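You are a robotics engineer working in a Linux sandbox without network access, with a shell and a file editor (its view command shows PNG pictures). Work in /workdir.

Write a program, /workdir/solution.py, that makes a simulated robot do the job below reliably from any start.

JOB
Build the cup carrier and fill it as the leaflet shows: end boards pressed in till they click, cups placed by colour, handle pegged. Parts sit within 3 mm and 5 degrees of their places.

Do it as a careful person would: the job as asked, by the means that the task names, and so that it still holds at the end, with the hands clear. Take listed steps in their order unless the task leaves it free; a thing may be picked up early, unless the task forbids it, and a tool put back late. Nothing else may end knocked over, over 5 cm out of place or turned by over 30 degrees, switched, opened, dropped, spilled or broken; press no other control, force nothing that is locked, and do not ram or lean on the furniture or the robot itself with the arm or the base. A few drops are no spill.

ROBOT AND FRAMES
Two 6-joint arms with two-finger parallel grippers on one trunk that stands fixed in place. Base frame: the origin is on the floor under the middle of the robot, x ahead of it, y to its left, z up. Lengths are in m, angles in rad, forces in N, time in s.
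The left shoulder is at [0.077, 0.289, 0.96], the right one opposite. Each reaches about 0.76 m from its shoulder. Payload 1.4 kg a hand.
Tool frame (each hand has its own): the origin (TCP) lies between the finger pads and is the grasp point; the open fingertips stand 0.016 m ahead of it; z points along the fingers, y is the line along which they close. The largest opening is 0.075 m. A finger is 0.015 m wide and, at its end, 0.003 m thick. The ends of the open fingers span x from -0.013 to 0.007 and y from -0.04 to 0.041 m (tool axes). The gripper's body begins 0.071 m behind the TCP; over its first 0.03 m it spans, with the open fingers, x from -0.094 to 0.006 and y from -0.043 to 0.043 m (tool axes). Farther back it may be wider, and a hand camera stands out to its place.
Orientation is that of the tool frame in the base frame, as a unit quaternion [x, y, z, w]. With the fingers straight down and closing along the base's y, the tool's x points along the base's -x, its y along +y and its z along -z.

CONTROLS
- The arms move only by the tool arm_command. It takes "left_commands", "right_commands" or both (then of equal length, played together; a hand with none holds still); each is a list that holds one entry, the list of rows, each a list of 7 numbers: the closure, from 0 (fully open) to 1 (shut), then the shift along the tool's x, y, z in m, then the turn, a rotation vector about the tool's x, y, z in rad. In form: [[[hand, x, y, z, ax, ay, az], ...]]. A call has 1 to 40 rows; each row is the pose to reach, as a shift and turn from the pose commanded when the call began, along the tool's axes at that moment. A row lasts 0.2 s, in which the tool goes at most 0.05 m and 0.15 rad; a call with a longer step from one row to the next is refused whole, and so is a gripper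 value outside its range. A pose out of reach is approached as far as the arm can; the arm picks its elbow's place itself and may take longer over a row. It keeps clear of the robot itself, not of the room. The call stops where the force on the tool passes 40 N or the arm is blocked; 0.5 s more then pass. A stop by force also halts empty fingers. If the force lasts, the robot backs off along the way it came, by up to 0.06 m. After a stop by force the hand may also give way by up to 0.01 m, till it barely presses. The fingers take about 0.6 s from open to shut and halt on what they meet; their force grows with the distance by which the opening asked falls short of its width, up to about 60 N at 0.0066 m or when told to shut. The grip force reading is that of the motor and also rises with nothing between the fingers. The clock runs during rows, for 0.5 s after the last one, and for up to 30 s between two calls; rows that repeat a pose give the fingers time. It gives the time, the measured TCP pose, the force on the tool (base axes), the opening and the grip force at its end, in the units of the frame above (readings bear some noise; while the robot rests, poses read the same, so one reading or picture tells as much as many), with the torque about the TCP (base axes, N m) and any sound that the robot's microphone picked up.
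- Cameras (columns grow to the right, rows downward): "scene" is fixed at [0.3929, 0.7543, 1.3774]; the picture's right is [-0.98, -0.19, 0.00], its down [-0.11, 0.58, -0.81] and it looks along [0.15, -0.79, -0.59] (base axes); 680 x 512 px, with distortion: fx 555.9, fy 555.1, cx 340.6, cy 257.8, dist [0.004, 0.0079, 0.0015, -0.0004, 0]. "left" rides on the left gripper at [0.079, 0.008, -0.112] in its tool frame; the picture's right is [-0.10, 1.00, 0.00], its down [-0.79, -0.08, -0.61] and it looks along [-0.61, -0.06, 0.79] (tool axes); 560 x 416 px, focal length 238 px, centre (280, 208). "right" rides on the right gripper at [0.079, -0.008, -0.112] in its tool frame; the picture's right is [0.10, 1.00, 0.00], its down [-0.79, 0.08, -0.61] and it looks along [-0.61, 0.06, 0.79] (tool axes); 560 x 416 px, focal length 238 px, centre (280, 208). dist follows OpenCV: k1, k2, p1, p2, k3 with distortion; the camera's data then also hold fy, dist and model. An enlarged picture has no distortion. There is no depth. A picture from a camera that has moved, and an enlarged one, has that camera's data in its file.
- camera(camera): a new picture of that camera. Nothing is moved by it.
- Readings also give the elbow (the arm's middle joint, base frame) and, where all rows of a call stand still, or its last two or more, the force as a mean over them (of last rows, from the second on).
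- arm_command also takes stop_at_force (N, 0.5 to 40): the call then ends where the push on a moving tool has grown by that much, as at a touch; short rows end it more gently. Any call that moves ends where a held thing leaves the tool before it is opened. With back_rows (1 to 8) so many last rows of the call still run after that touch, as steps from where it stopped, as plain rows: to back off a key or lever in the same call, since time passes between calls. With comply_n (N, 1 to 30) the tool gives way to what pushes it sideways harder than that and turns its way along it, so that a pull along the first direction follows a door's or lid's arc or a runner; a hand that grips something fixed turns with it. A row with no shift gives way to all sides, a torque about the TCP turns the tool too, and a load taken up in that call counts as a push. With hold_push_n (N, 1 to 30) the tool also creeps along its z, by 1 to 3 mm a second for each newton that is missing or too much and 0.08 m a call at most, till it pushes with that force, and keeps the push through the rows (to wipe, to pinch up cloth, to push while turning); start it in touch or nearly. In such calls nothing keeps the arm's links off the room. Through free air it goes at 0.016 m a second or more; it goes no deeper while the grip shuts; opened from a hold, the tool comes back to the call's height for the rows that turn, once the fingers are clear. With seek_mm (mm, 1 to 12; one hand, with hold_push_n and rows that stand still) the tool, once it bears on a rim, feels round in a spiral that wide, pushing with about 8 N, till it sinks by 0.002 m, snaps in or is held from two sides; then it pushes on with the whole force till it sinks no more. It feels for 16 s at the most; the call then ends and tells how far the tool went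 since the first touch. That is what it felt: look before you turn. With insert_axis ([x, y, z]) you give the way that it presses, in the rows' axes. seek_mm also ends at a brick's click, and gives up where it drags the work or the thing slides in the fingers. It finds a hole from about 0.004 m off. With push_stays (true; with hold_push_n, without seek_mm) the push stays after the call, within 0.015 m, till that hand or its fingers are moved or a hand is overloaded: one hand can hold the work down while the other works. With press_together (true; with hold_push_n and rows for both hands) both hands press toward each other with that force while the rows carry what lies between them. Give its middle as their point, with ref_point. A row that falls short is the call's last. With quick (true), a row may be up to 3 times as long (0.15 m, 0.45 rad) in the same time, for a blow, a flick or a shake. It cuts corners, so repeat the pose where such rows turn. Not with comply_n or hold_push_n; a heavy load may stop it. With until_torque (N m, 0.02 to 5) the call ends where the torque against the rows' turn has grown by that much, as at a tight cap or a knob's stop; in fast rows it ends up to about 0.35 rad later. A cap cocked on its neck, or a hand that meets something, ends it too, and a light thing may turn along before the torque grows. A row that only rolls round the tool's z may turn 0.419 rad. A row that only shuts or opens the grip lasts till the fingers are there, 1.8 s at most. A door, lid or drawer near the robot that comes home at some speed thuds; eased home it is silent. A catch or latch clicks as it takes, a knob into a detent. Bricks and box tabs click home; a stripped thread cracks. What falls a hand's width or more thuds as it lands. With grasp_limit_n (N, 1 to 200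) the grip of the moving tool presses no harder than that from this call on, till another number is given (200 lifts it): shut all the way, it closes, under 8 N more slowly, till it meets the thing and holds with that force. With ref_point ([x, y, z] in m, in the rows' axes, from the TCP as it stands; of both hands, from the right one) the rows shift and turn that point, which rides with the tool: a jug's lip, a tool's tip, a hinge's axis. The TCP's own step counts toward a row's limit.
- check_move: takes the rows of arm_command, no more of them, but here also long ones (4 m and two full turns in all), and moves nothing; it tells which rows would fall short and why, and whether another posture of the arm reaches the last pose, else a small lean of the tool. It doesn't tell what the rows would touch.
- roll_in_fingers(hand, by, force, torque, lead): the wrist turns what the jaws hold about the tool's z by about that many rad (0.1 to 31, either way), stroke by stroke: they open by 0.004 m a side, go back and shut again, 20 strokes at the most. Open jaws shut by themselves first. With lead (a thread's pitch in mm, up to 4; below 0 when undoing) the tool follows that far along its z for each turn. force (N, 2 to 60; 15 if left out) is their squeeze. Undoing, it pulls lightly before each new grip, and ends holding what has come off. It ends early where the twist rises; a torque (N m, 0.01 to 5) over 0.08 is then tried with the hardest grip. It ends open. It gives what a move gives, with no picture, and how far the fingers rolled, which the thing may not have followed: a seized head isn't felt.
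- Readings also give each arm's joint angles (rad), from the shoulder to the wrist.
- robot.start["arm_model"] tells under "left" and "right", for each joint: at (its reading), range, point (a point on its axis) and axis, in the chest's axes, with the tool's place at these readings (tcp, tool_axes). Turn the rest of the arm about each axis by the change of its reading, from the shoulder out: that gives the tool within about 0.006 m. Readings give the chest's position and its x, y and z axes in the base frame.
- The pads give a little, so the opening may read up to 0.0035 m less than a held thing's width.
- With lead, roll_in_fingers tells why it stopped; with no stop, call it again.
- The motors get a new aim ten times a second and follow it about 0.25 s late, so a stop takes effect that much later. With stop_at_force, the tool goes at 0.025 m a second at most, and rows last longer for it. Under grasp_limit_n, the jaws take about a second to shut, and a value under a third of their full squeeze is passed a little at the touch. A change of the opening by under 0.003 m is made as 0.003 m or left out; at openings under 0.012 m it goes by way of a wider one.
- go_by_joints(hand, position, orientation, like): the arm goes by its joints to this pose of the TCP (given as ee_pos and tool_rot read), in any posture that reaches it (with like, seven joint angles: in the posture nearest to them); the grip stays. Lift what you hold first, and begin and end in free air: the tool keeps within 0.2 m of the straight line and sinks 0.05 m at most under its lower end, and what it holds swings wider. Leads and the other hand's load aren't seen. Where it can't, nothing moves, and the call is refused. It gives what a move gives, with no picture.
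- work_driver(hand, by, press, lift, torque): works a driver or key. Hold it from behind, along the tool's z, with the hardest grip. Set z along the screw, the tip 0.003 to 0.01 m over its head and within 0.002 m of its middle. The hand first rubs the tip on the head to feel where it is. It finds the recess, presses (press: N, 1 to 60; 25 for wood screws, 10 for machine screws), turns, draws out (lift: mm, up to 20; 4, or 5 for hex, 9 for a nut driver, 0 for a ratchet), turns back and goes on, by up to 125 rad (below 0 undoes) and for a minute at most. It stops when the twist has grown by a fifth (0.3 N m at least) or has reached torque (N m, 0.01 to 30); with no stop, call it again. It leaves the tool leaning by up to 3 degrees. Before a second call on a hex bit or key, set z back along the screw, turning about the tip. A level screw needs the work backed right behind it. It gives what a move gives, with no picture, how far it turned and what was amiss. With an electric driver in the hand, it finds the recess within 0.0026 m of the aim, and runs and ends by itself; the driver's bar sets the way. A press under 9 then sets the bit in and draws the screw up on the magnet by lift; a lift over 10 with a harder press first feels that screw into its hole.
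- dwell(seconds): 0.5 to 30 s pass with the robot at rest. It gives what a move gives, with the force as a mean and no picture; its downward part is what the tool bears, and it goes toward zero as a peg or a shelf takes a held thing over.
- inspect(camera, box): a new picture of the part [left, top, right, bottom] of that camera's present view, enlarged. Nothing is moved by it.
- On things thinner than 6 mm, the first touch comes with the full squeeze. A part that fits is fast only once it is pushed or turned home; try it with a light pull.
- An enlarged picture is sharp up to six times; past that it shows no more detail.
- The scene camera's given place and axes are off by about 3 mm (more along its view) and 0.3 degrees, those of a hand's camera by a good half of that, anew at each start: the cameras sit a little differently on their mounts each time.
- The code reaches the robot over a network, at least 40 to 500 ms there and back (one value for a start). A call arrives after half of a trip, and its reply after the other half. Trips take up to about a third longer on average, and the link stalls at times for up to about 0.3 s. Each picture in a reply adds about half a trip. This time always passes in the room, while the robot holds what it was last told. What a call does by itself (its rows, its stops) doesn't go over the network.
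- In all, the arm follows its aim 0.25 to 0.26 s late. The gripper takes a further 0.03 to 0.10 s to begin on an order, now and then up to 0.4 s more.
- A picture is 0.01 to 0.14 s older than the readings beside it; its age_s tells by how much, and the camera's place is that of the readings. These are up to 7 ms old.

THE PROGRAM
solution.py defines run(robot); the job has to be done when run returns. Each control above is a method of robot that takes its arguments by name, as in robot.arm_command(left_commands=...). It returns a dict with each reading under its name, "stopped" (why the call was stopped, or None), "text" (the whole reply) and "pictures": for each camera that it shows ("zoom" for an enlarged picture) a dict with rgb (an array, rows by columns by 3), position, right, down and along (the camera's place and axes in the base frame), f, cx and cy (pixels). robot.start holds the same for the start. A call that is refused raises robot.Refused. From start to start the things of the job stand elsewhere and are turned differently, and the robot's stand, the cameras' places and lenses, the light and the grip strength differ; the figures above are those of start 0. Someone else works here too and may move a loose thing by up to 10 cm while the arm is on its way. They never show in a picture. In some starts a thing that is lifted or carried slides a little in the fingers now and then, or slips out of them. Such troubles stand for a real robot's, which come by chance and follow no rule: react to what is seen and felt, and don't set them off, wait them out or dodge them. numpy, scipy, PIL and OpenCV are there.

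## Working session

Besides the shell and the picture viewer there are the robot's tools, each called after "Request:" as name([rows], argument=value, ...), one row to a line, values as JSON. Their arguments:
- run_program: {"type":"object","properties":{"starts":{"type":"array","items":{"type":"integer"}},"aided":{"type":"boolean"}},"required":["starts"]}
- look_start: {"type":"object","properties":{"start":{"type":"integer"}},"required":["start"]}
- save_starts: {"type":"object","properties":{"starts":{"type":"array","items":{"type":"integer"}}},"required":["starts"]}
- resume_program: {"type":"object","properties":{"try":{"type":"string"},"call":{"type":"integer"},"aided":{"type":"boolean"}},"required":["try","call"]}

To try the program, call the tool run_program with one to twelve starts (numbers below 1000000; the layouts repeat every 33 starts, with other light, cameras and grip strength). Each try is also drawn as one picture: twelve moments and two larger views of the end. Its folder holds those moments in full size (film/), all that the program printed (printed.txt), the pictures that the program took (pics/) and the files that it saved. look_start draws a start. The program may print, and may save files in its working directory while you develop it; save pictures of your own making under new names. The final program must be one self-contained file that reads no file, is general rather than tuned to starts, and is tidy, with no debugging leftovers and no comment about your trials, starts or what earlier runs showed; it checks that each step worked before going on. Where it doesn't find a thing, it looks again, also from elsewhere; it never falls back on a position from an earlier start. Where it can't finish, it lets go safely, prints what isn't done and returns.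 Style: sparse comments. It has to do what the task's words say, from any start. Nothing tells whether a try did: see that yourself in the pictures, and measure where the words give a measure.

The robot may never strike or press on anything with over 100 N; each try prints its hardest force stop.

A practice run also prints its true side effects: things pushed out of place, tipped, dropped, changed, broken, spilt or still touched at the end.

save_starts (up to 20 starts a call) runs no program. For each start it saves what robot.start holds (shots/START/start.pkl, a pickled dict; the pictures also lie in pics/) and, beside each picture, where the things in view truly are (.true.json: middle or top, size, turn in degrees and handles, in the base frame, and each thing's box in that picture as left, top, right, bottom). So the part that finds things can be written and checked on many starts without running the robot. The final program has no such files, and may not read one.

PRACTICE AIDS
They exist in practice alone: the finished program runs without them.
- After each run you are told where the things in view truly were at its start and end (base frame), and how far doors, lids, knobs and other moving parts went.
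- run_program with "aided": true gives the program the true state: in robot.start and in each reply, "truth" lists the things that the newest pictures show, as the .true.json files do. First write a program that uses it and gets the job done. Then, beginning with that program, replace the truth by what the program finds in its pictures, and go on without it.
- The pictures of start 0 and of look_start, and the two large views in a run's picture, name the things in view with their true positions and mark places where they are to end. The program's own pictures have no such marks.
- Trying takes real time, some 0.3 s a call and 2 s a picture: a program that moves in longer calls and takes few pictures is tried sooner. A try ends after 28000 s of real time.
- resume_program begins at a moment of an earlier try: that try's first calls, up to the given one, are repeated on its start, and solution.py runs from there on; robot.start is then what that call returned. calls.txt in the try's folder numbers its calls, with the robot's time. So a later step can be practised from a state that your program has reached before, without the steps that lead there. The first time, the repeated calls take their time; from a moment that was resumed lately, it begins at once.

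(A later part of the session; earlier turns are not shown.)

```bash
cd /workdir/dev; cat src/l_handling.py
```

```text
# ---------------------------------------------------------------- taking, fitting and putting down

IN_HAND = np.array([3 * MM, 1 * MM, 3 * MM, 0.7 * DEG, 3 * DEG, 0.7 * DEG])
CUP_IN_HAND = np.array([2 * MM, 1 * MM, 2 * MM, 0.4 * DEG, 0.4 * DEG, 0.4 * DEG])
LEANS = [turn(x=a * DEG) for a in (-5, 5)]


def relabel(part, T):
    """Gives a part another of the poses that it can't be told apart in."""
    spin, node = inv(part.world()) @ T, part if part.parent.seat is None else part.parent
    node.T = node.T @ spin
    if node.seat is not None:
        node.seat = node.seat @ spin


class Handling(Cell):
    def approach(self, part, hand, grasp, pick):
        """Brings the open hand over a part and looks at it, and at what is round it, from there."""
        relabel(part, pick.part)
        self.make_room(hand, pick.joints[[0, -1]])
        hand.open(grasp.wide)
        self.travel(hand, pick.joints[-1])
        self.look([(hand, np.vstack([corners(part) + 0.06 * d for d in (EX, EY, -EX, -EY)]))], part)
        hand.slide(pose(0.75 * HOVER * way_up(hand.tool.T)) @ part.world() @ grasp.T)
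        self.look([(hand, corners(part))], part)

    def grip(self, part, hand, grasp, T, back):
        """Eases the open hand onto a part that is at T, and shuts it."""
        opening = (1 - hand.closure) * OPEN
        for distance in (0.02, 0.02, 0):
            target = pose(distance * back) @ T @ grasp.T
            if norm(np.cross(target[:3, 3] - hand.tool.T[:3, 3], back)) > 1.5 * MM or not distance:
                hand.slide(target, 0.25)
        spy('at', tw(inv(T @ grasp.T) @ hand.tool.T))  #DBG
        hand.shut(KINDS[part.shape].squeeze)
        spy('shut', hand.width, tw(inv(T @ grasp.T) @ hand.tool.T))  #DBG
        if abs(hand.width - grasp.width + MM) > 3.5 * MM:
            self.let_go(hand, opening, back)
            raise Upset(f'the {part.name} was missed', None if part.chain()[-1].name != 'foot' else part, 2)

    def let_go(self, hand, width, back=None):
        hand.load = None
        hand.relax()
        hand.open(width)
        hand.slide(pose(HOVER * (way_up(hand.tool.T) if back is None else back)) @ hand.tool.T, 0.25)

    def hold(self, part, hand, grasp):
        off = twist(inv(hand.tool.T) @ part.world() @ grasp.T) * IN_PLANE
        part.parent = seated(untwist(off), hand.tool, CUP_IN_HAND if KINDS[part.shape] is CUP else IN_HAND)
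        part.T, part.share, hand.load, hand.grasp = inv(grasp.T), 1.0, part, grasp
        self.fallen.discard(part)

    def check_hold(self, hand):
        """Where a look has shown that the part slid in the fingers, the plan has to be made anew."""
        part, slid = hand.load, untwist(twist(hand.load.parent.T) * IN_PLANE)
        if has_slid(slid, 8):
            self.hold(part, hand, Grasp(inv(slid @ part.T), hand.grasp.width / MM, 2, hand.grasp.fitting,
                                        spare=KINDS[part.shape].spare))
            raise Upset(f'the {part.name} slid in the fingers')

    def take(self, part, hand, grasp, pick):
        self.approach(part, hand, grasp, pick)
        up = way_up(hand.tool.T)
        self.grip(part, hand, grasp, part.world(), up)
        self.hold(part, hand, grasp)
        hand.slide(pose(HOVER * up) @ hand.tool.T, free=False)

    def lower(self, hand, option):
        """Brings what the hand holds down onto the bare table."""
        part = hand.load
        self.make_room(hand, option.joints[[0, -1]])
        self.travel(hand, option.joints[-1])
        self.look([(hand, np.vstack([corners(part), corners(part, option.part)]))], part)
        self.check_hold(hand)
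        for height in (0.015, 0.002):
            hand.slide(shift(z=height) @ option.part @ inv(part.world()) @ hand.tool.T, 0.2, free=height > 0.01)
        hand.press(-3.5 * EZ)

    def set_down(self, hand, option):
        part = hand.load
        self.lower(hand, option)
        heading = math.atan2(*part.world()[1::-1, 2]) if part.shape is PEG else yaw_of(option.part)
        part.parent = Node('foot', T=flat(*part.world()[:2, 3], heading), play=LOOSE)
        part.T = RESTS[part.shape][0][0]
        self.let_go(hand, hand.grasp.wide)
        self.look([(hand, corners(part))], part)

    def hand_over(self, giver, joints, grasp, spin, start):
        """Holds a part out in the air, where the other hand, coming from the joint angles `start`, takes it."""
        part, taker = giver.load, self.other(giver)
        self.park(taker)
        self.travel(giver, joints)
        taker.open(grasp.wide)
        if not self.try_travel(taker, start):
            raise Upset(f'the {taker.name} hand has no clear way')
        for distance in (0.035, None):
            self.look([(hand, corners(part)) for hand in self.hands], part)
            if distance:
                taker.slide(part.world() @ spin @ grasp.T @ shift(z=-distance), 0.25)
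        self.grip(part, taker, grasp, part.world() @ spin, -taker.tool.T[:3, 2])
        part.T = part.T @ spin
        self.hold(part, taker, grasp)
        self.let_go(giver, giver.grasp.wide, -giver.tool.T[:3, 2])
        self.park(giver)

    def drag(self, handle, hand, grasp, pick, stations):
        """Slides the carrier over the table through the stations, by one of its own parts."""
        foot = handle.chain()[-1]
        start = foot.T
        self.make_room(hand, hand.joints_for(stations @ inv(start) @ pick.part @ grasp.T)[0])
        self.approach(handle, hand, grasp, pick)
        self.grip(handle, hand, grasp, handle.world() @ upright(handle.parent), EZ)
        hold = inv(foot.T) @ hand.tool.T
        tools = stations @ inv(start) @ foot.T @ hold
        try:
            hand.drive(hand.joints_for(tools)[0], 0.25, -3 * EZ, free=False)
            lag = levelled(tools[-1] @ inv(hold)) @ inv(levelled(hand.tool.T @ inv(hold)))
            spy('dragged', tw(inv(tools[-1]) @ hand.tool.T), hand.force)  #DBG
            hand.slide(between(tools[-1], lag @ tools[-1], 0.8), 0.2, -3 * EZ, free=False)
            spy('dragged', tw(inv(tools[-1]) @ hand.tool.T), hand.force)  #DBG
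            hand.relax()
        finally:
            foot.T = levelled(hand.tool.T @ inv(hold))
            self.let_go(hand, grasp.narrow)
        self.look([(hand, corners(self.family(handle)[0]))], handle, LEANS[:2 * (handle.shape is LONG)])

    def rake(self, bar, hand, joints, T):
        """Draws the shut fingers through the joints, so that they bring the bar to about T."""
        self.make_room(hand, joints)
        hand.open(0)
        self.travel(hand, joints[0])
        tools = inv(bar.world()) @ np.array([hand.pose_at(q) for q in joints[1:]])
        self.look([(hand, corners(bar))], bar)
        tools = bar.world() @ tools
        for tool in (shift(z=0.022) @ tools[0], tools[0]):
            hand.slide(tool, 0.25)
        hand.drive(np.clip(hand.joints_for(tools[1:])[0], Q_LOW, Q_HIGH), 0.25, free=False)
        bar.parent.T = T @ inv(bar.T)
        hand.open(OPEN)
        self.find_again(bar)


def misfit(part, goal=None):
    """How far each corner of a part, or each end of a round one's axis, is from its place, in that place's axes."""
    X = part.shape.corners * ([0, 0, 1] if len(KINDS[part.shape].turns) > 2 else 1)
    goal = part.parent.parent.world() @ part.parent.seat if goal is None else goal
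    return apply(inv(goal) @ part.world(), X) - X


def upright(seat):
    """What would turn a seated part back to how it should stand, leaving it where it is."""
    return pose(r=(inv(seat.T) @ seat.seat)[:3, :3])


class Fitting:
    """Puts a part into its seat, or sets it right there, while the other hand looks on."""

    def __init__(self, cell, part, hand, grasp, seat):
        self.cell, self.part, self.hand, self.grasp, self.seat = cell, part, hand, grasp, seat
        self.kind, self.watched = KINDS[part.shape], False

    def goal(self, depth=0.0):
        return self.seat.parent.world() @ self.seat.seat @ pose(-self.kind.way * depth)

    def inward(self):
        return self.goal()[:3, :3] @ self.kind.way

    def aim(self, depth):
        hold = inv(self.part.world()) @ self.hand.tool.T if self.hand.load else self.grasp.T
        return self.goal(depth) @ pose(self.bias(depth)) @ hold

    def bias(self, depth):
        """A cup comes down clear of the end board, a cross slat meets leaning long slats, a peg centres the bar."""
        to_seat = self.seat.seat[:3, :3].T
        if self.kind is CUP and depth > 0.055:
            return to_seat @ EX * -0.11 * self.seat.seat[0, 3]
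        if self.part.shape is CROSS and depth > 0.012:
            slats = [n for n in self.cell.family(self.seat) if n.shape is LONG]
            offsets = [wrap(apply(inv(self.goal()) @ n.world(), [0, 0, 0.029])[0], PITCH * MM) for n in slats]
            return EX * (min(offsets) + max(offsets)) / 2
        if self.part.shape is PEG and depth < 0.012:
            return to_seat @ EX * -misfit(self.seat.parent)[:, 0].mean()
        return np.zeros(3)

    def depth(self):
        return -(misfit(self.part, self.goal()) @ self.kind.way).mean()

    def aside(self):
        """How far the leading end is off its line."""
        shape, way = self.part.shape, self.kind.way
        leading = misfit(self.part, self.goal())[shape.corners @ way > shape.centre @ way]
        return norm(np.cross(leading - self.bias(self.depth()), way), axis=1).max()

    def sits(self):
        return self.clicked() and norm(misfit(self.part) - self.bias(0), axis=1).max() < self.kind.leeway

    def clicked(self):
        if self.part.shape is not END or 'snap' in self.hand.heard:
            self.cell.home.add(self.part)
        return self.part in self.cell.home

    def watch(self, depth):
        shape, hand = self.part.shape, self.hand
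        leading = shape.dots[np.argsort(-shape.dots @ self.kind.way)[:len(shape.dots) // 4:len(shape.dots) // 200 + 1]]
        joints = hand.joints_for(np.array([self.aim(depth + 0.01), self.aim(depth / 2), self.aim(0)]))[0]
        self.watched = self.cell.watch(self.cell.other(hand), apply(self.goal(depth), leading), joints)

    def look(self, guesses=()):
        focus = np.vstack([corners(self.part), corners(self.part, self.goal())])
        hands = [self.hand, self.cell.other(self.hand)][:1 + self.watched]
        self.cell.look([(hand, focus) for hand in hands], self.part, guesses)
        self.note('seen', tw(self.part.parent.T if self.hand.load else np.eye(4)))  #DBG

    def note(self, word, *more):  #DBG
        spy('    ', word, tw(inv(self.goal()) @ self.part.world()), self.hand.force, *more)  #DBG

    def close_in(self, depth, aside, along, goes):
        """Small moves scatter, so they are repeated till the readings are near enough (mm)."""
        for _ in range(goes):
            if self.aside() < aside * MM and abs(self.depth() - depth) < along * MM:
                break
            self.hand.slide(self.aim(depth), 0.15)
            self.note('again')  #DBG

    def line_up(self, depth):
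        if self.aside() > 0.025:
            raise Upset(f'the {self.part.name} has strayed from its seat')
        self.hand.slide(self.aim(depth), 0.2)
        self.look()
        self.close_in(depth, 1.4, 3, 2)

    def enter(self, mouth, vigour):
        """One go at an opening: line up, move in softly, and jiggle where the part stands on the rim."""
        self.line_up(mouth + 5 * MM)
        self.hand.slide(self.aim(mouth - (10 if self.kind is CUP else 5) * MM), 0.15, free=False)
        self.note('in')  #DBG
        if self.depth() > mouth - 4 * MM:
            self.hand.shake(2.5 * self.inward(), vigour)
            self.note('shaken')  #DBG
        if self.part.shape in (BAR, PEG):
            self.look()

    def next_mouth(self):
        """The opening that the part has yet to enter, or 0; a peg sticks as soon as its tip is in."""
        lead = 0.5 * MM if self.part.shape is PEG and self.aside() < 1.8 * MM else 4 * MM
        return max([0, *self.kind.mouths[self.kind.mouths < self.depth() + lead]])

    def centre_cup(self, attempt):
        if self.depth() > 6 * MM:
            self.line_up(4 * MM)
        self.close_in(0.3 * MM, 0.9, 1.2, 8)
        self.look()
        return self.aside() < (1.2 + 0.2 * attempt) * MM and self.depth() < 2 * MM

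    def work_in(self, attempt):
        """A tight peg goes in bit by bit, under a push that grows only while it stands still."""
        hand, push = self.hand, 4
        hand.shut(200)
        for k in range(40):
            before = self.depth()
            if before < 0.7 * MM or push > (30 if before < 0.019 else 18):
                break
            hand.slide(self.aim(max(before - 3 * MM, 0)), 0.15, push * self.inward(), free=False)
            self.note('step', push)  #DBG
            push += 2 * (before - self.depth() < 1.2 * MM)
            if k % 4 == 3:
                self.look()
        hand.press(min(push + 4 + 3 * attempt, 33) * self.inward())
        hand.press(np.zeros(3))
        self.look()
        if self.aside() > MM:
            self.close_in(0, 0.8, 3, 4)
            self.look()
        return self.depth() < 1.2 * MM and self.aside() < 1.5 * MM

    def push_home(self, attempt):
        hand, push = self.hand, self.kind.push
        hand.slide(self.aim(0), 0.15, free=not push)
        self.note('down')  #DBG
        if self.depth() > 3 * MM:
            hand.shake(3 * self.inward())
        if push:
            hand.press(min(push * (1 + 0.6 * attempt), push + 3 * attempt + 9 * (push < 30)) * self.inward())
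            self.note('pressed')  #DBG
            hand.press(np.zeros(3))
        else:
            self.close_in(0, 3, 0.7, 6)
        self.look()
        return abs(self.depth()) < (2 * MM if push else MM) and self.clicked()

    def insert(self):
        """Works the part through its openings; tells whether it is past the last of them."""
        home = self.centre_cup if self.kind is CUP else self.work_in if self.part.shape is PEG else self.push_home
        goes, last = 0, None
        for _ in range(24):
            mouth = self.next_mouth()
            goes = goes + 1 if mouth == last else 0
            if goes > (7 if mouth else 3):
                break
            try:
                if mouth != last and mouth and self.part.shape is BAR:
                    self.watch(mouth)
                last = mouth
                if mouth:
                    self.enter(mouth, min(1 + 0.1 * goes, 1.4))
                elif home(goes):
                    break
            except Stopped:
                pass
        return not mouth

    def release(self):
        off = twist(inv(self.goal()) @ self.part.world())
        play = 1.5 * self.kind.play + np.r_[abs(self.kind.way), 0, 0, 0]
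        self.seat.T = self.seat.seat @ untwist(np.clip(off, -play, play))
        self.part.parent, self.part.T = self.seat, np.eye(4)
        self.cell.let_go(self.hand, self.grasp.narrow, -self.inward())
        self.look(LEANS[:2 * (self.part.shape is LONG)])
        spy('SITS', self.part.name, norm(misfit(self.part) - self.bias(0), axis=1).max())  #DBG

    def grip_again(self):
        T = self.part.world() @ upright(self.seat)
        self.cell.grip(self.part, self.hand, self.grasp, T, -self.inward())
        self.cell.hold(self.part, self.hand, self.grasp)
        self.look()

    def work(self):
        hand, sag = self.hand, self.hand.sag
        self.watch(self.kind.mouths[0] if hand.load else 0)
        self.look()
        if hand.load:
            self.cell.check_hold(hand)
        for _ in range(4):
            if not hand.load:
                if self.sits():
                    break
                self.grip_again()
            if not self.insert():
                raise Upset(f'the {self.part.name} does not go in')
            hand.sag = (sag + hand.sag) / 2
            self.release()

    def run(self):
        """After a trouble the part is left where it is if it is well in, and else drawn out again."""
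        hand, hover = self.hand, self.kind.mouths[0] + 0.02
        self.cell.travel(hand, hand.joints_for(self.aim(hover))[0])
        hand.heard = ''
        try:
            self.work()
        except Upset as upset:
            if hand.load and upset.lost is not hand.load:
                if self.depth() < self.kind.mouths[-1] - 6 * MM and self.aside() < 5 * MM:
                    self.release()
                elif self.depth() < hover - 8 * MM:
                    hand.slide(pose((self.depth() - hover) * self.inward()) @ hand.tool.T, 0.2, free=False)
            raise
```

```bash
cd /workdir/dev; cat src/m_job.py
```

```text
# ---------------------------------------------------------------- the job

DETOUR = 8
EASY = 4.5


def unhandiness(places):
    """How badly the carrier stands for the steps to come: it is best near the robot, and crosswise."""
    x, y, askew = places[..., 0, 3], places[..., 1, 3], np.arcsin(np.minimum(abs(places[..., 0, 0]), 1))
    return 40 * np.maximum(x - 0.38, 0) + 20 * abs(y) + 5 * np.maximum(askew - 0.25, 0)


def hooks(bearing, side):
    """Poses, in the bar's axes, of shut fingers behind its end, and how poor a hold each of them has."""
    hull = hull_at(0)
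    for heading, lean, roll in itertools.product(range(-45, 46, 15), (10, 20, 30, 37, 43, 48, 53, 57), (0, -50, 50, -70, 70)):
        tool = hanging(0, 0, 0, bearing + heading, lean) @ turn(z=roll * DEG)
        X = apply(tool, hull)
        for bite, behind in ((0.013, 0.015), (0.007, 0.011)):
            tips = X[X[:, 2] < X[:, 2].min() + bite]
            if norm(tips[:, :2], axis=1).max() < 0.05:
                x, y, _ = tips[np.argmin(side * tips[:, 1])]
                yield (shift(-0.103 - x, side * behind - y, 0.008 - bite - X[:, 2].min()) @ tool,
                       8 * tool[1, 2] ** 2 + abs(roll) / 30 + 400 * (0.013 - bite))


class Job(Handling):
    def __init__(self, robot):
        super().__init__(robot)
        self.steps, self.lost, self.off, self.drags = [], [], {}, 0
        self.troubles, self.mends = Counter(), Counter()

    def begin(self):
        base = Node('base', BASE)
        views = survey(self.hands, base) or survey(self.hands, base)
        if not views:
            raise Failed('the base was not found')
        self.base = loose('base', BASE, base.T)
        stock = Stock(views, self.base)
        self.things, self.stock, self.bounds = stock.things, stock.all, stock.bounds
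        self.steps = [stock.plates[:3], stock.plates[3:5], stock.plates[5:], stock.cups, [stock.bar], stock.pegs]
        self.cups, self.bar, self.pegs = stock.cups, stock.bar, stock.pegs

    def host(self, shape):
        return self.bar if shape is PEG else self.base

    def fitted(self, part):
        return part.chain()[-1] is self.base.parent

    def vacant(self, shape):
        taken = [n.world()[:3, 3] for n in self.family(self.base) if n.shape is shape]
        host = self.host(shape)
        frame = host.world() if self.fitted(host) else self.base.world() @ PLACES[BAR][0]
        return [T for T in frame @ np.array(PLACES[shape]) if all(norm(T[:3, 3] - p) > 0.015 for p in taken)]

    def picks(self, part):
        for hand in self.hands:
            if hand.load is part:
                return {(hand, hand.grasp): Option(part.world(), None, 0)}
        return reach(self.spaces(part), part.shape, [part.world()])

    def puts(self, part):
        return reach(self.spaces(part), part.shape, self.vacant(part.shape), True)

    def prospects(self, places, parts, picks):
        """For each place of the carrier, what it would cost to fill each seat of these parts."""
        to_base, costs = inv(self.base.world()), []
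        around = tree_of(*(apply(to_base, n.dots()) for n in self.family(self.base)))
        for shape in dict.fromkeys(part.shape for part in parts):
            keys = [(hand, grasp) for hand in self.hands for grasp in KINDS[shape].grasps if grasp.fitting]
            partners = {key: DETOUR for key in keys if shape in RESTS}
            for part, key in itertools.product(parts, keys):
                if part.shape is shape and key in picks[part]:
                    partners[key] = min(partners.get(key, np.inf), picks[part][key].cost)
            costs += [outlook(places, shape, to_base @ T, partners, around) for T in self.vacant(shape)]
        return np.minimum(costs, 30)

    def plan_drag(self, parts, picks):
        """A way to slide the carrier to where the parts go in more easily, if that is worth it."""
        carrier, foot = self.family(self.base), self.base.parent
        handles = [n for n in carrier if n.shape is END] or [n for n in carrier if n.shape is LONG]
        start = foot.T
        filled, ahead = any(n in carrier for n in self.cups), parts[0].shape in (LONG, CROSS, END)
        if parts[0] in self.cups and not filled:
            parts = parts + [n for n in (self.bar, *self.pegs) if n in self.things]
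            picks = {**picks, **{n: self.picks(n) for n in parts if n not in picks}}
        costs = self.prospects(start[None], parts, picks)[:, 0]
        now = costs.sum() + 20 * (not self.puts(parts[0]))
        easy = costs.max() < 14 and now < EASY * len(parts) and ahead * unhandiness(start) < 4
        if not handles or easy or filled and now < costs.sum() + 1 and costs.max() < 20:
            return None
        floor, outline = Floor([n for n in self.things if n not in carrier], self.bounds), sparse(BASE.dots, 0.012)
        least = min(0.012, floor.room(start[None], outline)[0] - 2 * MM)
        places = floor.places([[0.32, -0.12], [0.58, 0.13]], 0.02, yaw_of(start) + np.arange(-105, 106, 15) * DEG, outline, 0.014)
        if not len(places):
            return None
        moves = np.array([twist(inv(start) @ T) for T in places])
        costs = (self.prospects(places, parts, picks).sum(0) + ahead * unhandiness(places)
                 + 1.5 + 0.15 * len(carrier) + 4 * norm(moves[:, :2], axis=1) + 0.4 * abs(moves[:, 5]))
        grips = [(handle, *key, pick) for handle in handles
                 for key, pick in reach(self.spaces(handle), handle.shape, [handle.world()]).items() if key[1].fitting]
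        spaces = {hand: self.space(hand, carrier, False) for hand in self.hands}
        best = now + ahead * unhandiness(start) - 1, None
        for k in np.argsort(costs):
            if costs[k] > best[0] - 0.5:
                break
            stations = np.array([between(start, places[k], s) for s in np.linspace(0, 1, 13)])
            if floor.room(stations, outline).min() < least:
                continue
            ways = []
            for handle, hand, grasp, pick in grips:
                tools = stations @ inv(start) @ pick.part @ grasp.T
                joints, cost = awkwardness(hand, np.vstack([tools, [shift(z=HOVER) @ tools[-1]]]))
                ways.append((costs[k] + 0.3 * (cost + pick.cost + grasp.cost), joints, (handle, hand, grasp, pick, stations)))
            for cost, joints, plan in sorted(ways, key=first):
                if cost < best[0] and spaces[plan[1]].passes(joints[::3], hull_at(plan[2].width), 0.012):
                    foot.T = places[k]
                    best = min(best, (cost + 20 * (not self.puts(parts[0])), plan), key=first)
                    foot.T = start
                    break
        spy('drag', round(now, 1), round(best[0], 1), best[1] and (tw(start), tw(best[1][-1][-1]), best[1][0].name, best[1][1].name))  #DBG
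        return best[1]

    def plan_relay(self, part, picks, puts):
        """A spot on the table to which one grasp can bring the part and from which another can put it in."""
        if part.shape not in RESTS or not picks or not puts:
            return np.inf, None, None, None, None
        rest = RESTS[part.shape][0][0]
        yaws = np.arange(0, max(RESTS[part.shape][0][2], 1), 20) * DEG
        floor = Floor([n for n in self.things if n is not part], self.bounds)
        places = floor.places([[0.22, -0.52], [0.62, 0.53]], 0.03, yaws, sparse(apply(rest, part.shape.dots), 0.015), 0.025)
        costs = sum(outlook(places, part.shape, rest, {key: o.cost for key, o in ends.items()}) for ends in (picks, puts))
        costs = costs + 3 * norm(places[:, :2, 3] - part.middle()[:2], axis=1)
        spaces, best, tried = self.spaces(part), (np.inf, None, None, None, None), []
        for k in np.argsort(costs):
            if costs[k] > best[0] - 1 or costs[k] == np.inf or len(tried) > 40:
                break
            if all(norm(places[k] - T) > 0.05 for T in tried):
                tried.append(places[k])
                there = reach(spaces, part.shape, [places[k] @ rest], only={*picks, *puts})
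                cost, *plan = pair(picks, there)
                best = min(best, (cost + pair(there, puts)[0], *plan), key=first)
        return best

    def plan_handover(self, giver):
        """A pose in which to hold a part out, and the grasp with which the other hand takes it there."""
        part, taker, puts = giver.load, self.other(giver), self.puts(giver.load)
        kind, hold = KINDS[part.shape], inv(part.world()) @ giver.tool.T
        random, backs = np.random.default_rng(self.troubles.total()), np.array([shift(z=-k * 0.04) for k in range(3)])
        poses = np.tile(np.eye(4), (30000, 1, 1))
        poses[:, :3, :3] = Rotation.from_quat(random.normal(size=(len(poses), 4))).as_matrix()
        poses[:, :3, 3] = random.uniform([0.3, -0.1, 0.88], [0.52, 0.1, 1.05], (len(poses), 3))
        poses = poses @ pose(-part.shape.centre)
        giving, costs = awkwardness(giver, poses[:, None] @ hold @ backs[:2])
        poses, giving, costs = (a[np.argsort(costs)[:2500]] for a in (poses, giving, costs))
        fingers, plans = tree_of(apply(hold, hull_at(giver.grasp.wide))), []
        for grasp, spin in itertools.product(kind.grasps, kind.turns[::len(kind.turns) // 8 or 1]):
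            gap = min(nearest(fingers, apply(spin @ grasp.T @ back, hull_at(grasp.wide))) for back in backs[:2])
            if gap > 0.014:
                taking, total = awkwardness(taker, poses[:, None] @ spin @ grasp.T @ backs)
                total += costs + grasp.cost + tightness(gap - 0.008)
                total += puts[taker, grasp].cost if (taker, grasp) in puts else 2 * DETOUR + 3 * (not grasp.fitting)
                plans += [(total[k], giving[k], grasp, spin, taking[k]) for k in np.argsort(total)[:25]]
        near, clear = self.space(taker, [part], False), self.space(giver, shy=False)
        for cost, joints, grasp, spin, taking in sorted(plans, key=first)[:1500]:
            hull, load = hull_at(grasp.wide), np.vstack([hull_at(giver.grasp.wide), apply(inv(hold), part.shape.dots)])
            near.other, near.shyness = tree_of(*(n.dots() for n in giver.ghost(joints[0]))), 0
            if (cost < np.inf and near.apart(taking[-1], hull) > 0.029 and clear.gap(joints[0], load) > 0.025
                    and min(near.gap(q, hull) for q in taking) > 0.013):
                spy('handover', round(cost, 1), tw(grasp.T), joints[0], taking[0])  #DBG
                return joints[0], grasp, spin, taking[-1]
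        return None

    def plan_rake(self, bar):
        """A stroke of shut fingers that swings one end of a far bar toward the robot."""
        floor, outline = Floor([n for n in self.things if n is not bar], self.bounds), sparse(BAR.dots, 0.01)
        spaces, hull, best = self.spaces(bar), hull_at(0), (np.inf, None)
        for space, T, angle in itertools.product(spaces, alike(BAR, [bar.world()]), (15, 28, 42)):
            hand = space.hand
            shoulder = apply(inv(T), hand.limbs[0].T[:3, 3])
            side = -np.sign(shoulder[1])
            swings = [T @ shift(x=0.05) @ turn(z=side * a * DEG) @ shift(x=-0.05) for a in np.linspace(0, angle, 5)]
            if floor.room(np.array(swings[1:]), outline).min() < 0.006:
                continue
            after = min([12] + [o.cost + key[1].cost for key, o in reach(spaces, BAR, swings[-1:]).items()])
            after += 25 * norm(apply(swings[-1], [-0.1, 0, 0]) - hand.limbs[0].T[:3, 3])
            for tool, cost in hooks(math.atan2(-shoulder[1], -0.1 - shoulder[0]) / DEG, side):
                tools = [pose((S @ tool)[:3, 3], (T @ tool)[:3, :3]) for S in swings]
                away = shift(*(side * 0.012 * swings[-1][:3, 1])) @ tools[-1]
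                joints, strain = awkwardness(hand, np.array([shift(z=HOVER) @ tools[0], *tools, away, shift(z=HOVER) @ away]))
                if cost + strain + after < best[0] and min(space.gap(q, hull, 0) for q in joints) > 0.008:
                    best = cost + strain + after, (hand, joints, swings[-1])
        spy('rake', round(best[0], 1), best[1] and (tw(bar.world()), tw(best[1][2]), best[1][0].name, best[1][1][1]))  #DBG
        return best[1]

    def put(self, hand, option, seat):
        self.make_room(hand, option.joints)
        Fitting(self, hand.load, hand, hand.grasp, seat).run()
        self.drags = 0

    def set_right(self, part):
        """Goes back to a part that seems to have shifted in its seat."""
        seat, options = part.parent, reach(self.spaces(part), part.shape, [part.world()], True)
        if options:
            (hand, grasp), option = min(options.items(), key=lambda o: o[0][1].cost + o[1].cost)
            relabel(part, option.part)
            self.make_room(hand, option.joints)
            hand.open(grasp.narrow)
            Fitting(self, part, hand, grasp, seat).run()

    def review(self):
        """Looks at the whole carrier with both hands, and tells how far each part is off its place."""
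        carrier = self.family(self.base)
        tops = np.vstack([apply(n.world(), n.shape.dots[n.shape.facing[:, 2] > 0.9][::15]) for n in carrier if n.shape.hue != 'wood'])
        hands = [hand for hand in self.hands if self.watch(hand, tops, [self.other(hand).q])] or self.hands
        self.look([(hand, np.vstack([corners(n) for n in carrier])) for hand in hands], self.base)
        off = {n: norm(misfit(n), axis=1).max() for n in carrier[1:]}
        spy('review', [(n.name, round(d / MM, 1)) for n, d in off.items()])  #DBG
        return off

    def mend(self, off):
        """Sets right one of the parts that are off their places; tells whether there was one to try."""
        for part in off:
            part = self.pegs[0] if part is self.bar and self.fitted(self.pegs[0]) else part
            if self.mends[part] < 3:
                self.mends[part] += 1
                self.set_right(part)
                return True
        return False

    def touch_up(self):
        while True:
            self.off = self.review()
            if not self.mend([n for n in self.off if self.off[n] > KINDS[n.shape].leeway + 0.3 * MM]):
                return

    def count(self, trouble):
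        """How often a trouble has come since the last part went in."""
        key = trouble, sum(map(len, self.left()))
        self.troubles[key] += 1
        if self.troubles[key] > 6:
            raise Failed(f'{trouble}, time and again')
        return self.troubles[key]

    def renew_hold(self, hand):
        """Gets another grasp on a held part, by way of the table or of the other hand."""
        part = hand.load
        goes = self.count(f'the {part.name} is held amiss')
        *_, option = self.plan_relay(part, self.picks(part), self.puts(part))
        if option:
            self.set_down(hand, option)
        elif goes != 4 and (plan := self.plan_handover(hand)):
            self.hand_over(hand, *plan)
        else:
            self.put_aside(hand)
            raise Upset(f'the {part.name} had to be put aside', part)

    def salvage(self, parts):
        """Takes a part in any way at all, where no grasp leads on to its seat."""
        for which, part in itertools.product(range(3), parts):
            kind = KINDS[part.shape]
            grasps = (kind.grasps, kind.close_grasps, kind.odd_grasps)[which]
            if picks := reach(self.spaces(*[part][:which < 2]), part.shape, [part.world()], grasps=grasps):
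                (hand, grasp), pick = min(picks.items(), key=lambda p: p[0][1].cost + p[1].cost)
                spy('SALVAGE', part.name, which, hand.name, tw(grasp.T), pick.gap, pick.cost)  #DBG
                return self.take(part, hand, grasp, pick)
        raise Failed(f'the {parts[0].name} is out of reach')

    def choose(self, picks, puts):
        """The part to go on with, the plan for it, and whether that leads straight to its seat."""
        plans = {part: pair(picks[part], puts[part]) for part in picks}
        part = min(plans, key=lambda p: plans[p][0] + 5 * (p.shape.hue == 'white'))
        best = part, plans[part], True
        for p in picks if plans[part][0] > 11 else ():
            relay = self.plan_relay(p, picks[p], puts[p])
            if relay[0] + 1 < best[1][0]:
                best = p, relay, False
        return best

    def advance(self, parts):
        """Does the next thing that brings one of these parts nearer to its seat."""
        held = [hand.load for hand in self.hands if hand.load]
        if not any(part in self.things for part in parts):
            self.find_again(parts[0])
        parts = [part for part in parts if part in self.things]
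        urgent = held or [part for part in parts if part in self.fallen]
        picks = {part: self.picks(part) for part in urgent or parts}
        if not urgent and self.drags < 3 and (plan := self.plan_drag(parts, picks)):
            self.drags += 1
            self.drag(*plan)
            return any(map(self.fitted, self.cups)) and self.touch_up()
        puts = {part: self.puts(part) for part in picks}
        part, (cost, hand, grasp, pick, put), direct = self.choose(picks, puts)
        if hand is None:
            if held:
                return self.renew_hold(next(iter(picks[part]))[0])
            if not puts[part] and not urgent:
                raise Failed(f'the place of the {part.name} is out of reach')
            if part.shape is BAR and not urgent and (plan := self.plan_rake(part)):
                self.count('the bar lies too far off')
                return self.rake(part, *plan)
            return self.salvage(list(picks))
        spy('PLAN', part.name, hand.name, direct, round(cost, 1), tw(grasp.T), pick.gap, put.gap, put.joints[0])  #DBG
        host = self.host(part.shape)
        seat = seated(inv(host.world()) @ put.part, host, KINDS[part.shape].play)
        if not held:
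            self.take(part, hand, grasp, pick)
        if direct:
            self.put(hand, put, seat)
            if part in self.cups and all(map(self.fitted, self.cups)):
                self.touch_up()
        else:
            self.set_down(hand, put)

    def recover(self, upset):
        """Notes what is lost; where the same trouble keeps coming, the hands make a fresh start."""
        goes = self.count(str(upset))
        if upset.lost and goes >= upset.patience:
            self.lost.append(upset.lost)
        for hand in self.hands:
            if hand.load in self.lost:
                self.empty(hand)
            elif goes > 1 and not hand.load:
                self.park(hand)
        for hand in self.hands:
            if hand.load and goes in (2, 4) and not self.lost:
                self.renew_hold(hand)

    def left(self):
        return [[part for part in step if not self.fitted(part)] for step in self.steps]

    def proceed(self):
        """Does one more thing; tells whether that was the last."""
        while self.lost:
            self.find_again(self.lost[0])
            self.lost = [n for n in self.lost if n is not self.lost[0]]
        raised = [n for n in self.family(self.base)[1:] if -(misfit(n) @ KINDS[n.shape].way).mean() > 2.5 * MM]
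        if not any(hand.load for hand in self.hands) and self.mend(raised):
            return False
        if parts := next(filter(None, self.left()), None):
            self.advance(parts)
        else:
            self.touch_up()
        return not parts

    def work(self):
        upset = None
        for _ in range(90):
            checkpoint(self)  #DBG
            try:
                if upset:
                    upset, last = None, upset
                    self.recover(last)
                if self.proceed():
                    return
            except Upset as trouble:
                print(trouble)
                spy('UPSET', trouble)  #DBG
                upset = trouble
        raise Failed('it takes too many goes')

    def put_aside(self, hand):
        """Lowers what a hand still holds onto a free spot of the table, and lets go."""
        floor = Floor([n for n in self.things if n is not hand.load], self.bounds)
        X = hand.load.dots() - hand.tool.T[:3, 3]
        places = floor.places([[0.25, -0.5], [0.6, 0.5]], 0.03, [0], sparse(X, 0.015), 0.03).reshape(-1, 4, 4)
        tools = np.array([pose(T[:3, 3] - EZ * X[:, 2].min(), hand.tool.T[:3, :3]) for T in places]).reshape(-1, 4, 4)
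        joints, cost = awkwardness(hand, np.stack([tools, shift(z=HOVER) @ tools], 1))
        for k in np.argsort(cost)[:min(10, np.isfinite(cost).sum())]:
            if self.space(hand).gap(joints[k, 0], hull_at(OPEN)) > 0.01:
                self.travel(hand, joints[k, 1])
                hand.slide(tools[k], 0.2)
                break
        self.empty(hand)

    def finish(self, reviewed):
        """Leaves the hands empty and clear, and says what isn't done."""
        for hand, tidy in itertools.product(self.hands, (self.put_aside, self.empty, self.park)):
            try:
                if hand.load or tidy == self.park:
                    tidy(hand)
            except (Failed, hand.robot.Refused) as trouble:
                print(trouble)
        missing = [part for parts in self.left() for part in parts]
        faults = {'not put in': [part.name for part in missing] if self.steps else ['everything'],
                  'not clicked in': [n.name for n in self.things if n.shape is END and n not in (*self.home, *missing)],
                  'off its place': [f'{part.name} by {d / MM:.1f} mm' for part, d in self.off.items() if d > 3 * MM]}
        for fault, names in faults.items():
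            if names:
                print(f'{fault}:', ', '.join(names))
        if not any(faults.values()):
            print('the carrier is built, filled and pegged' if reviewed else 'the last check is not done')

    def empty(self, hand):
        part = hand.load
        part.parent, part.T = Node('foot', T=part.world(), play=LOOSE), np.eye(4)
        self.let_go(hand, min(OPEN, hand.grasp.width + 0.02))


def run(robot):
    job = Job(robot)
    try:
        job.begin()
        job.work()
    except (Failed, robot.Refused) as trouble:
        print('giving up:', trouble)
        job.finish(False)
    else:
        job.finish(True)
```

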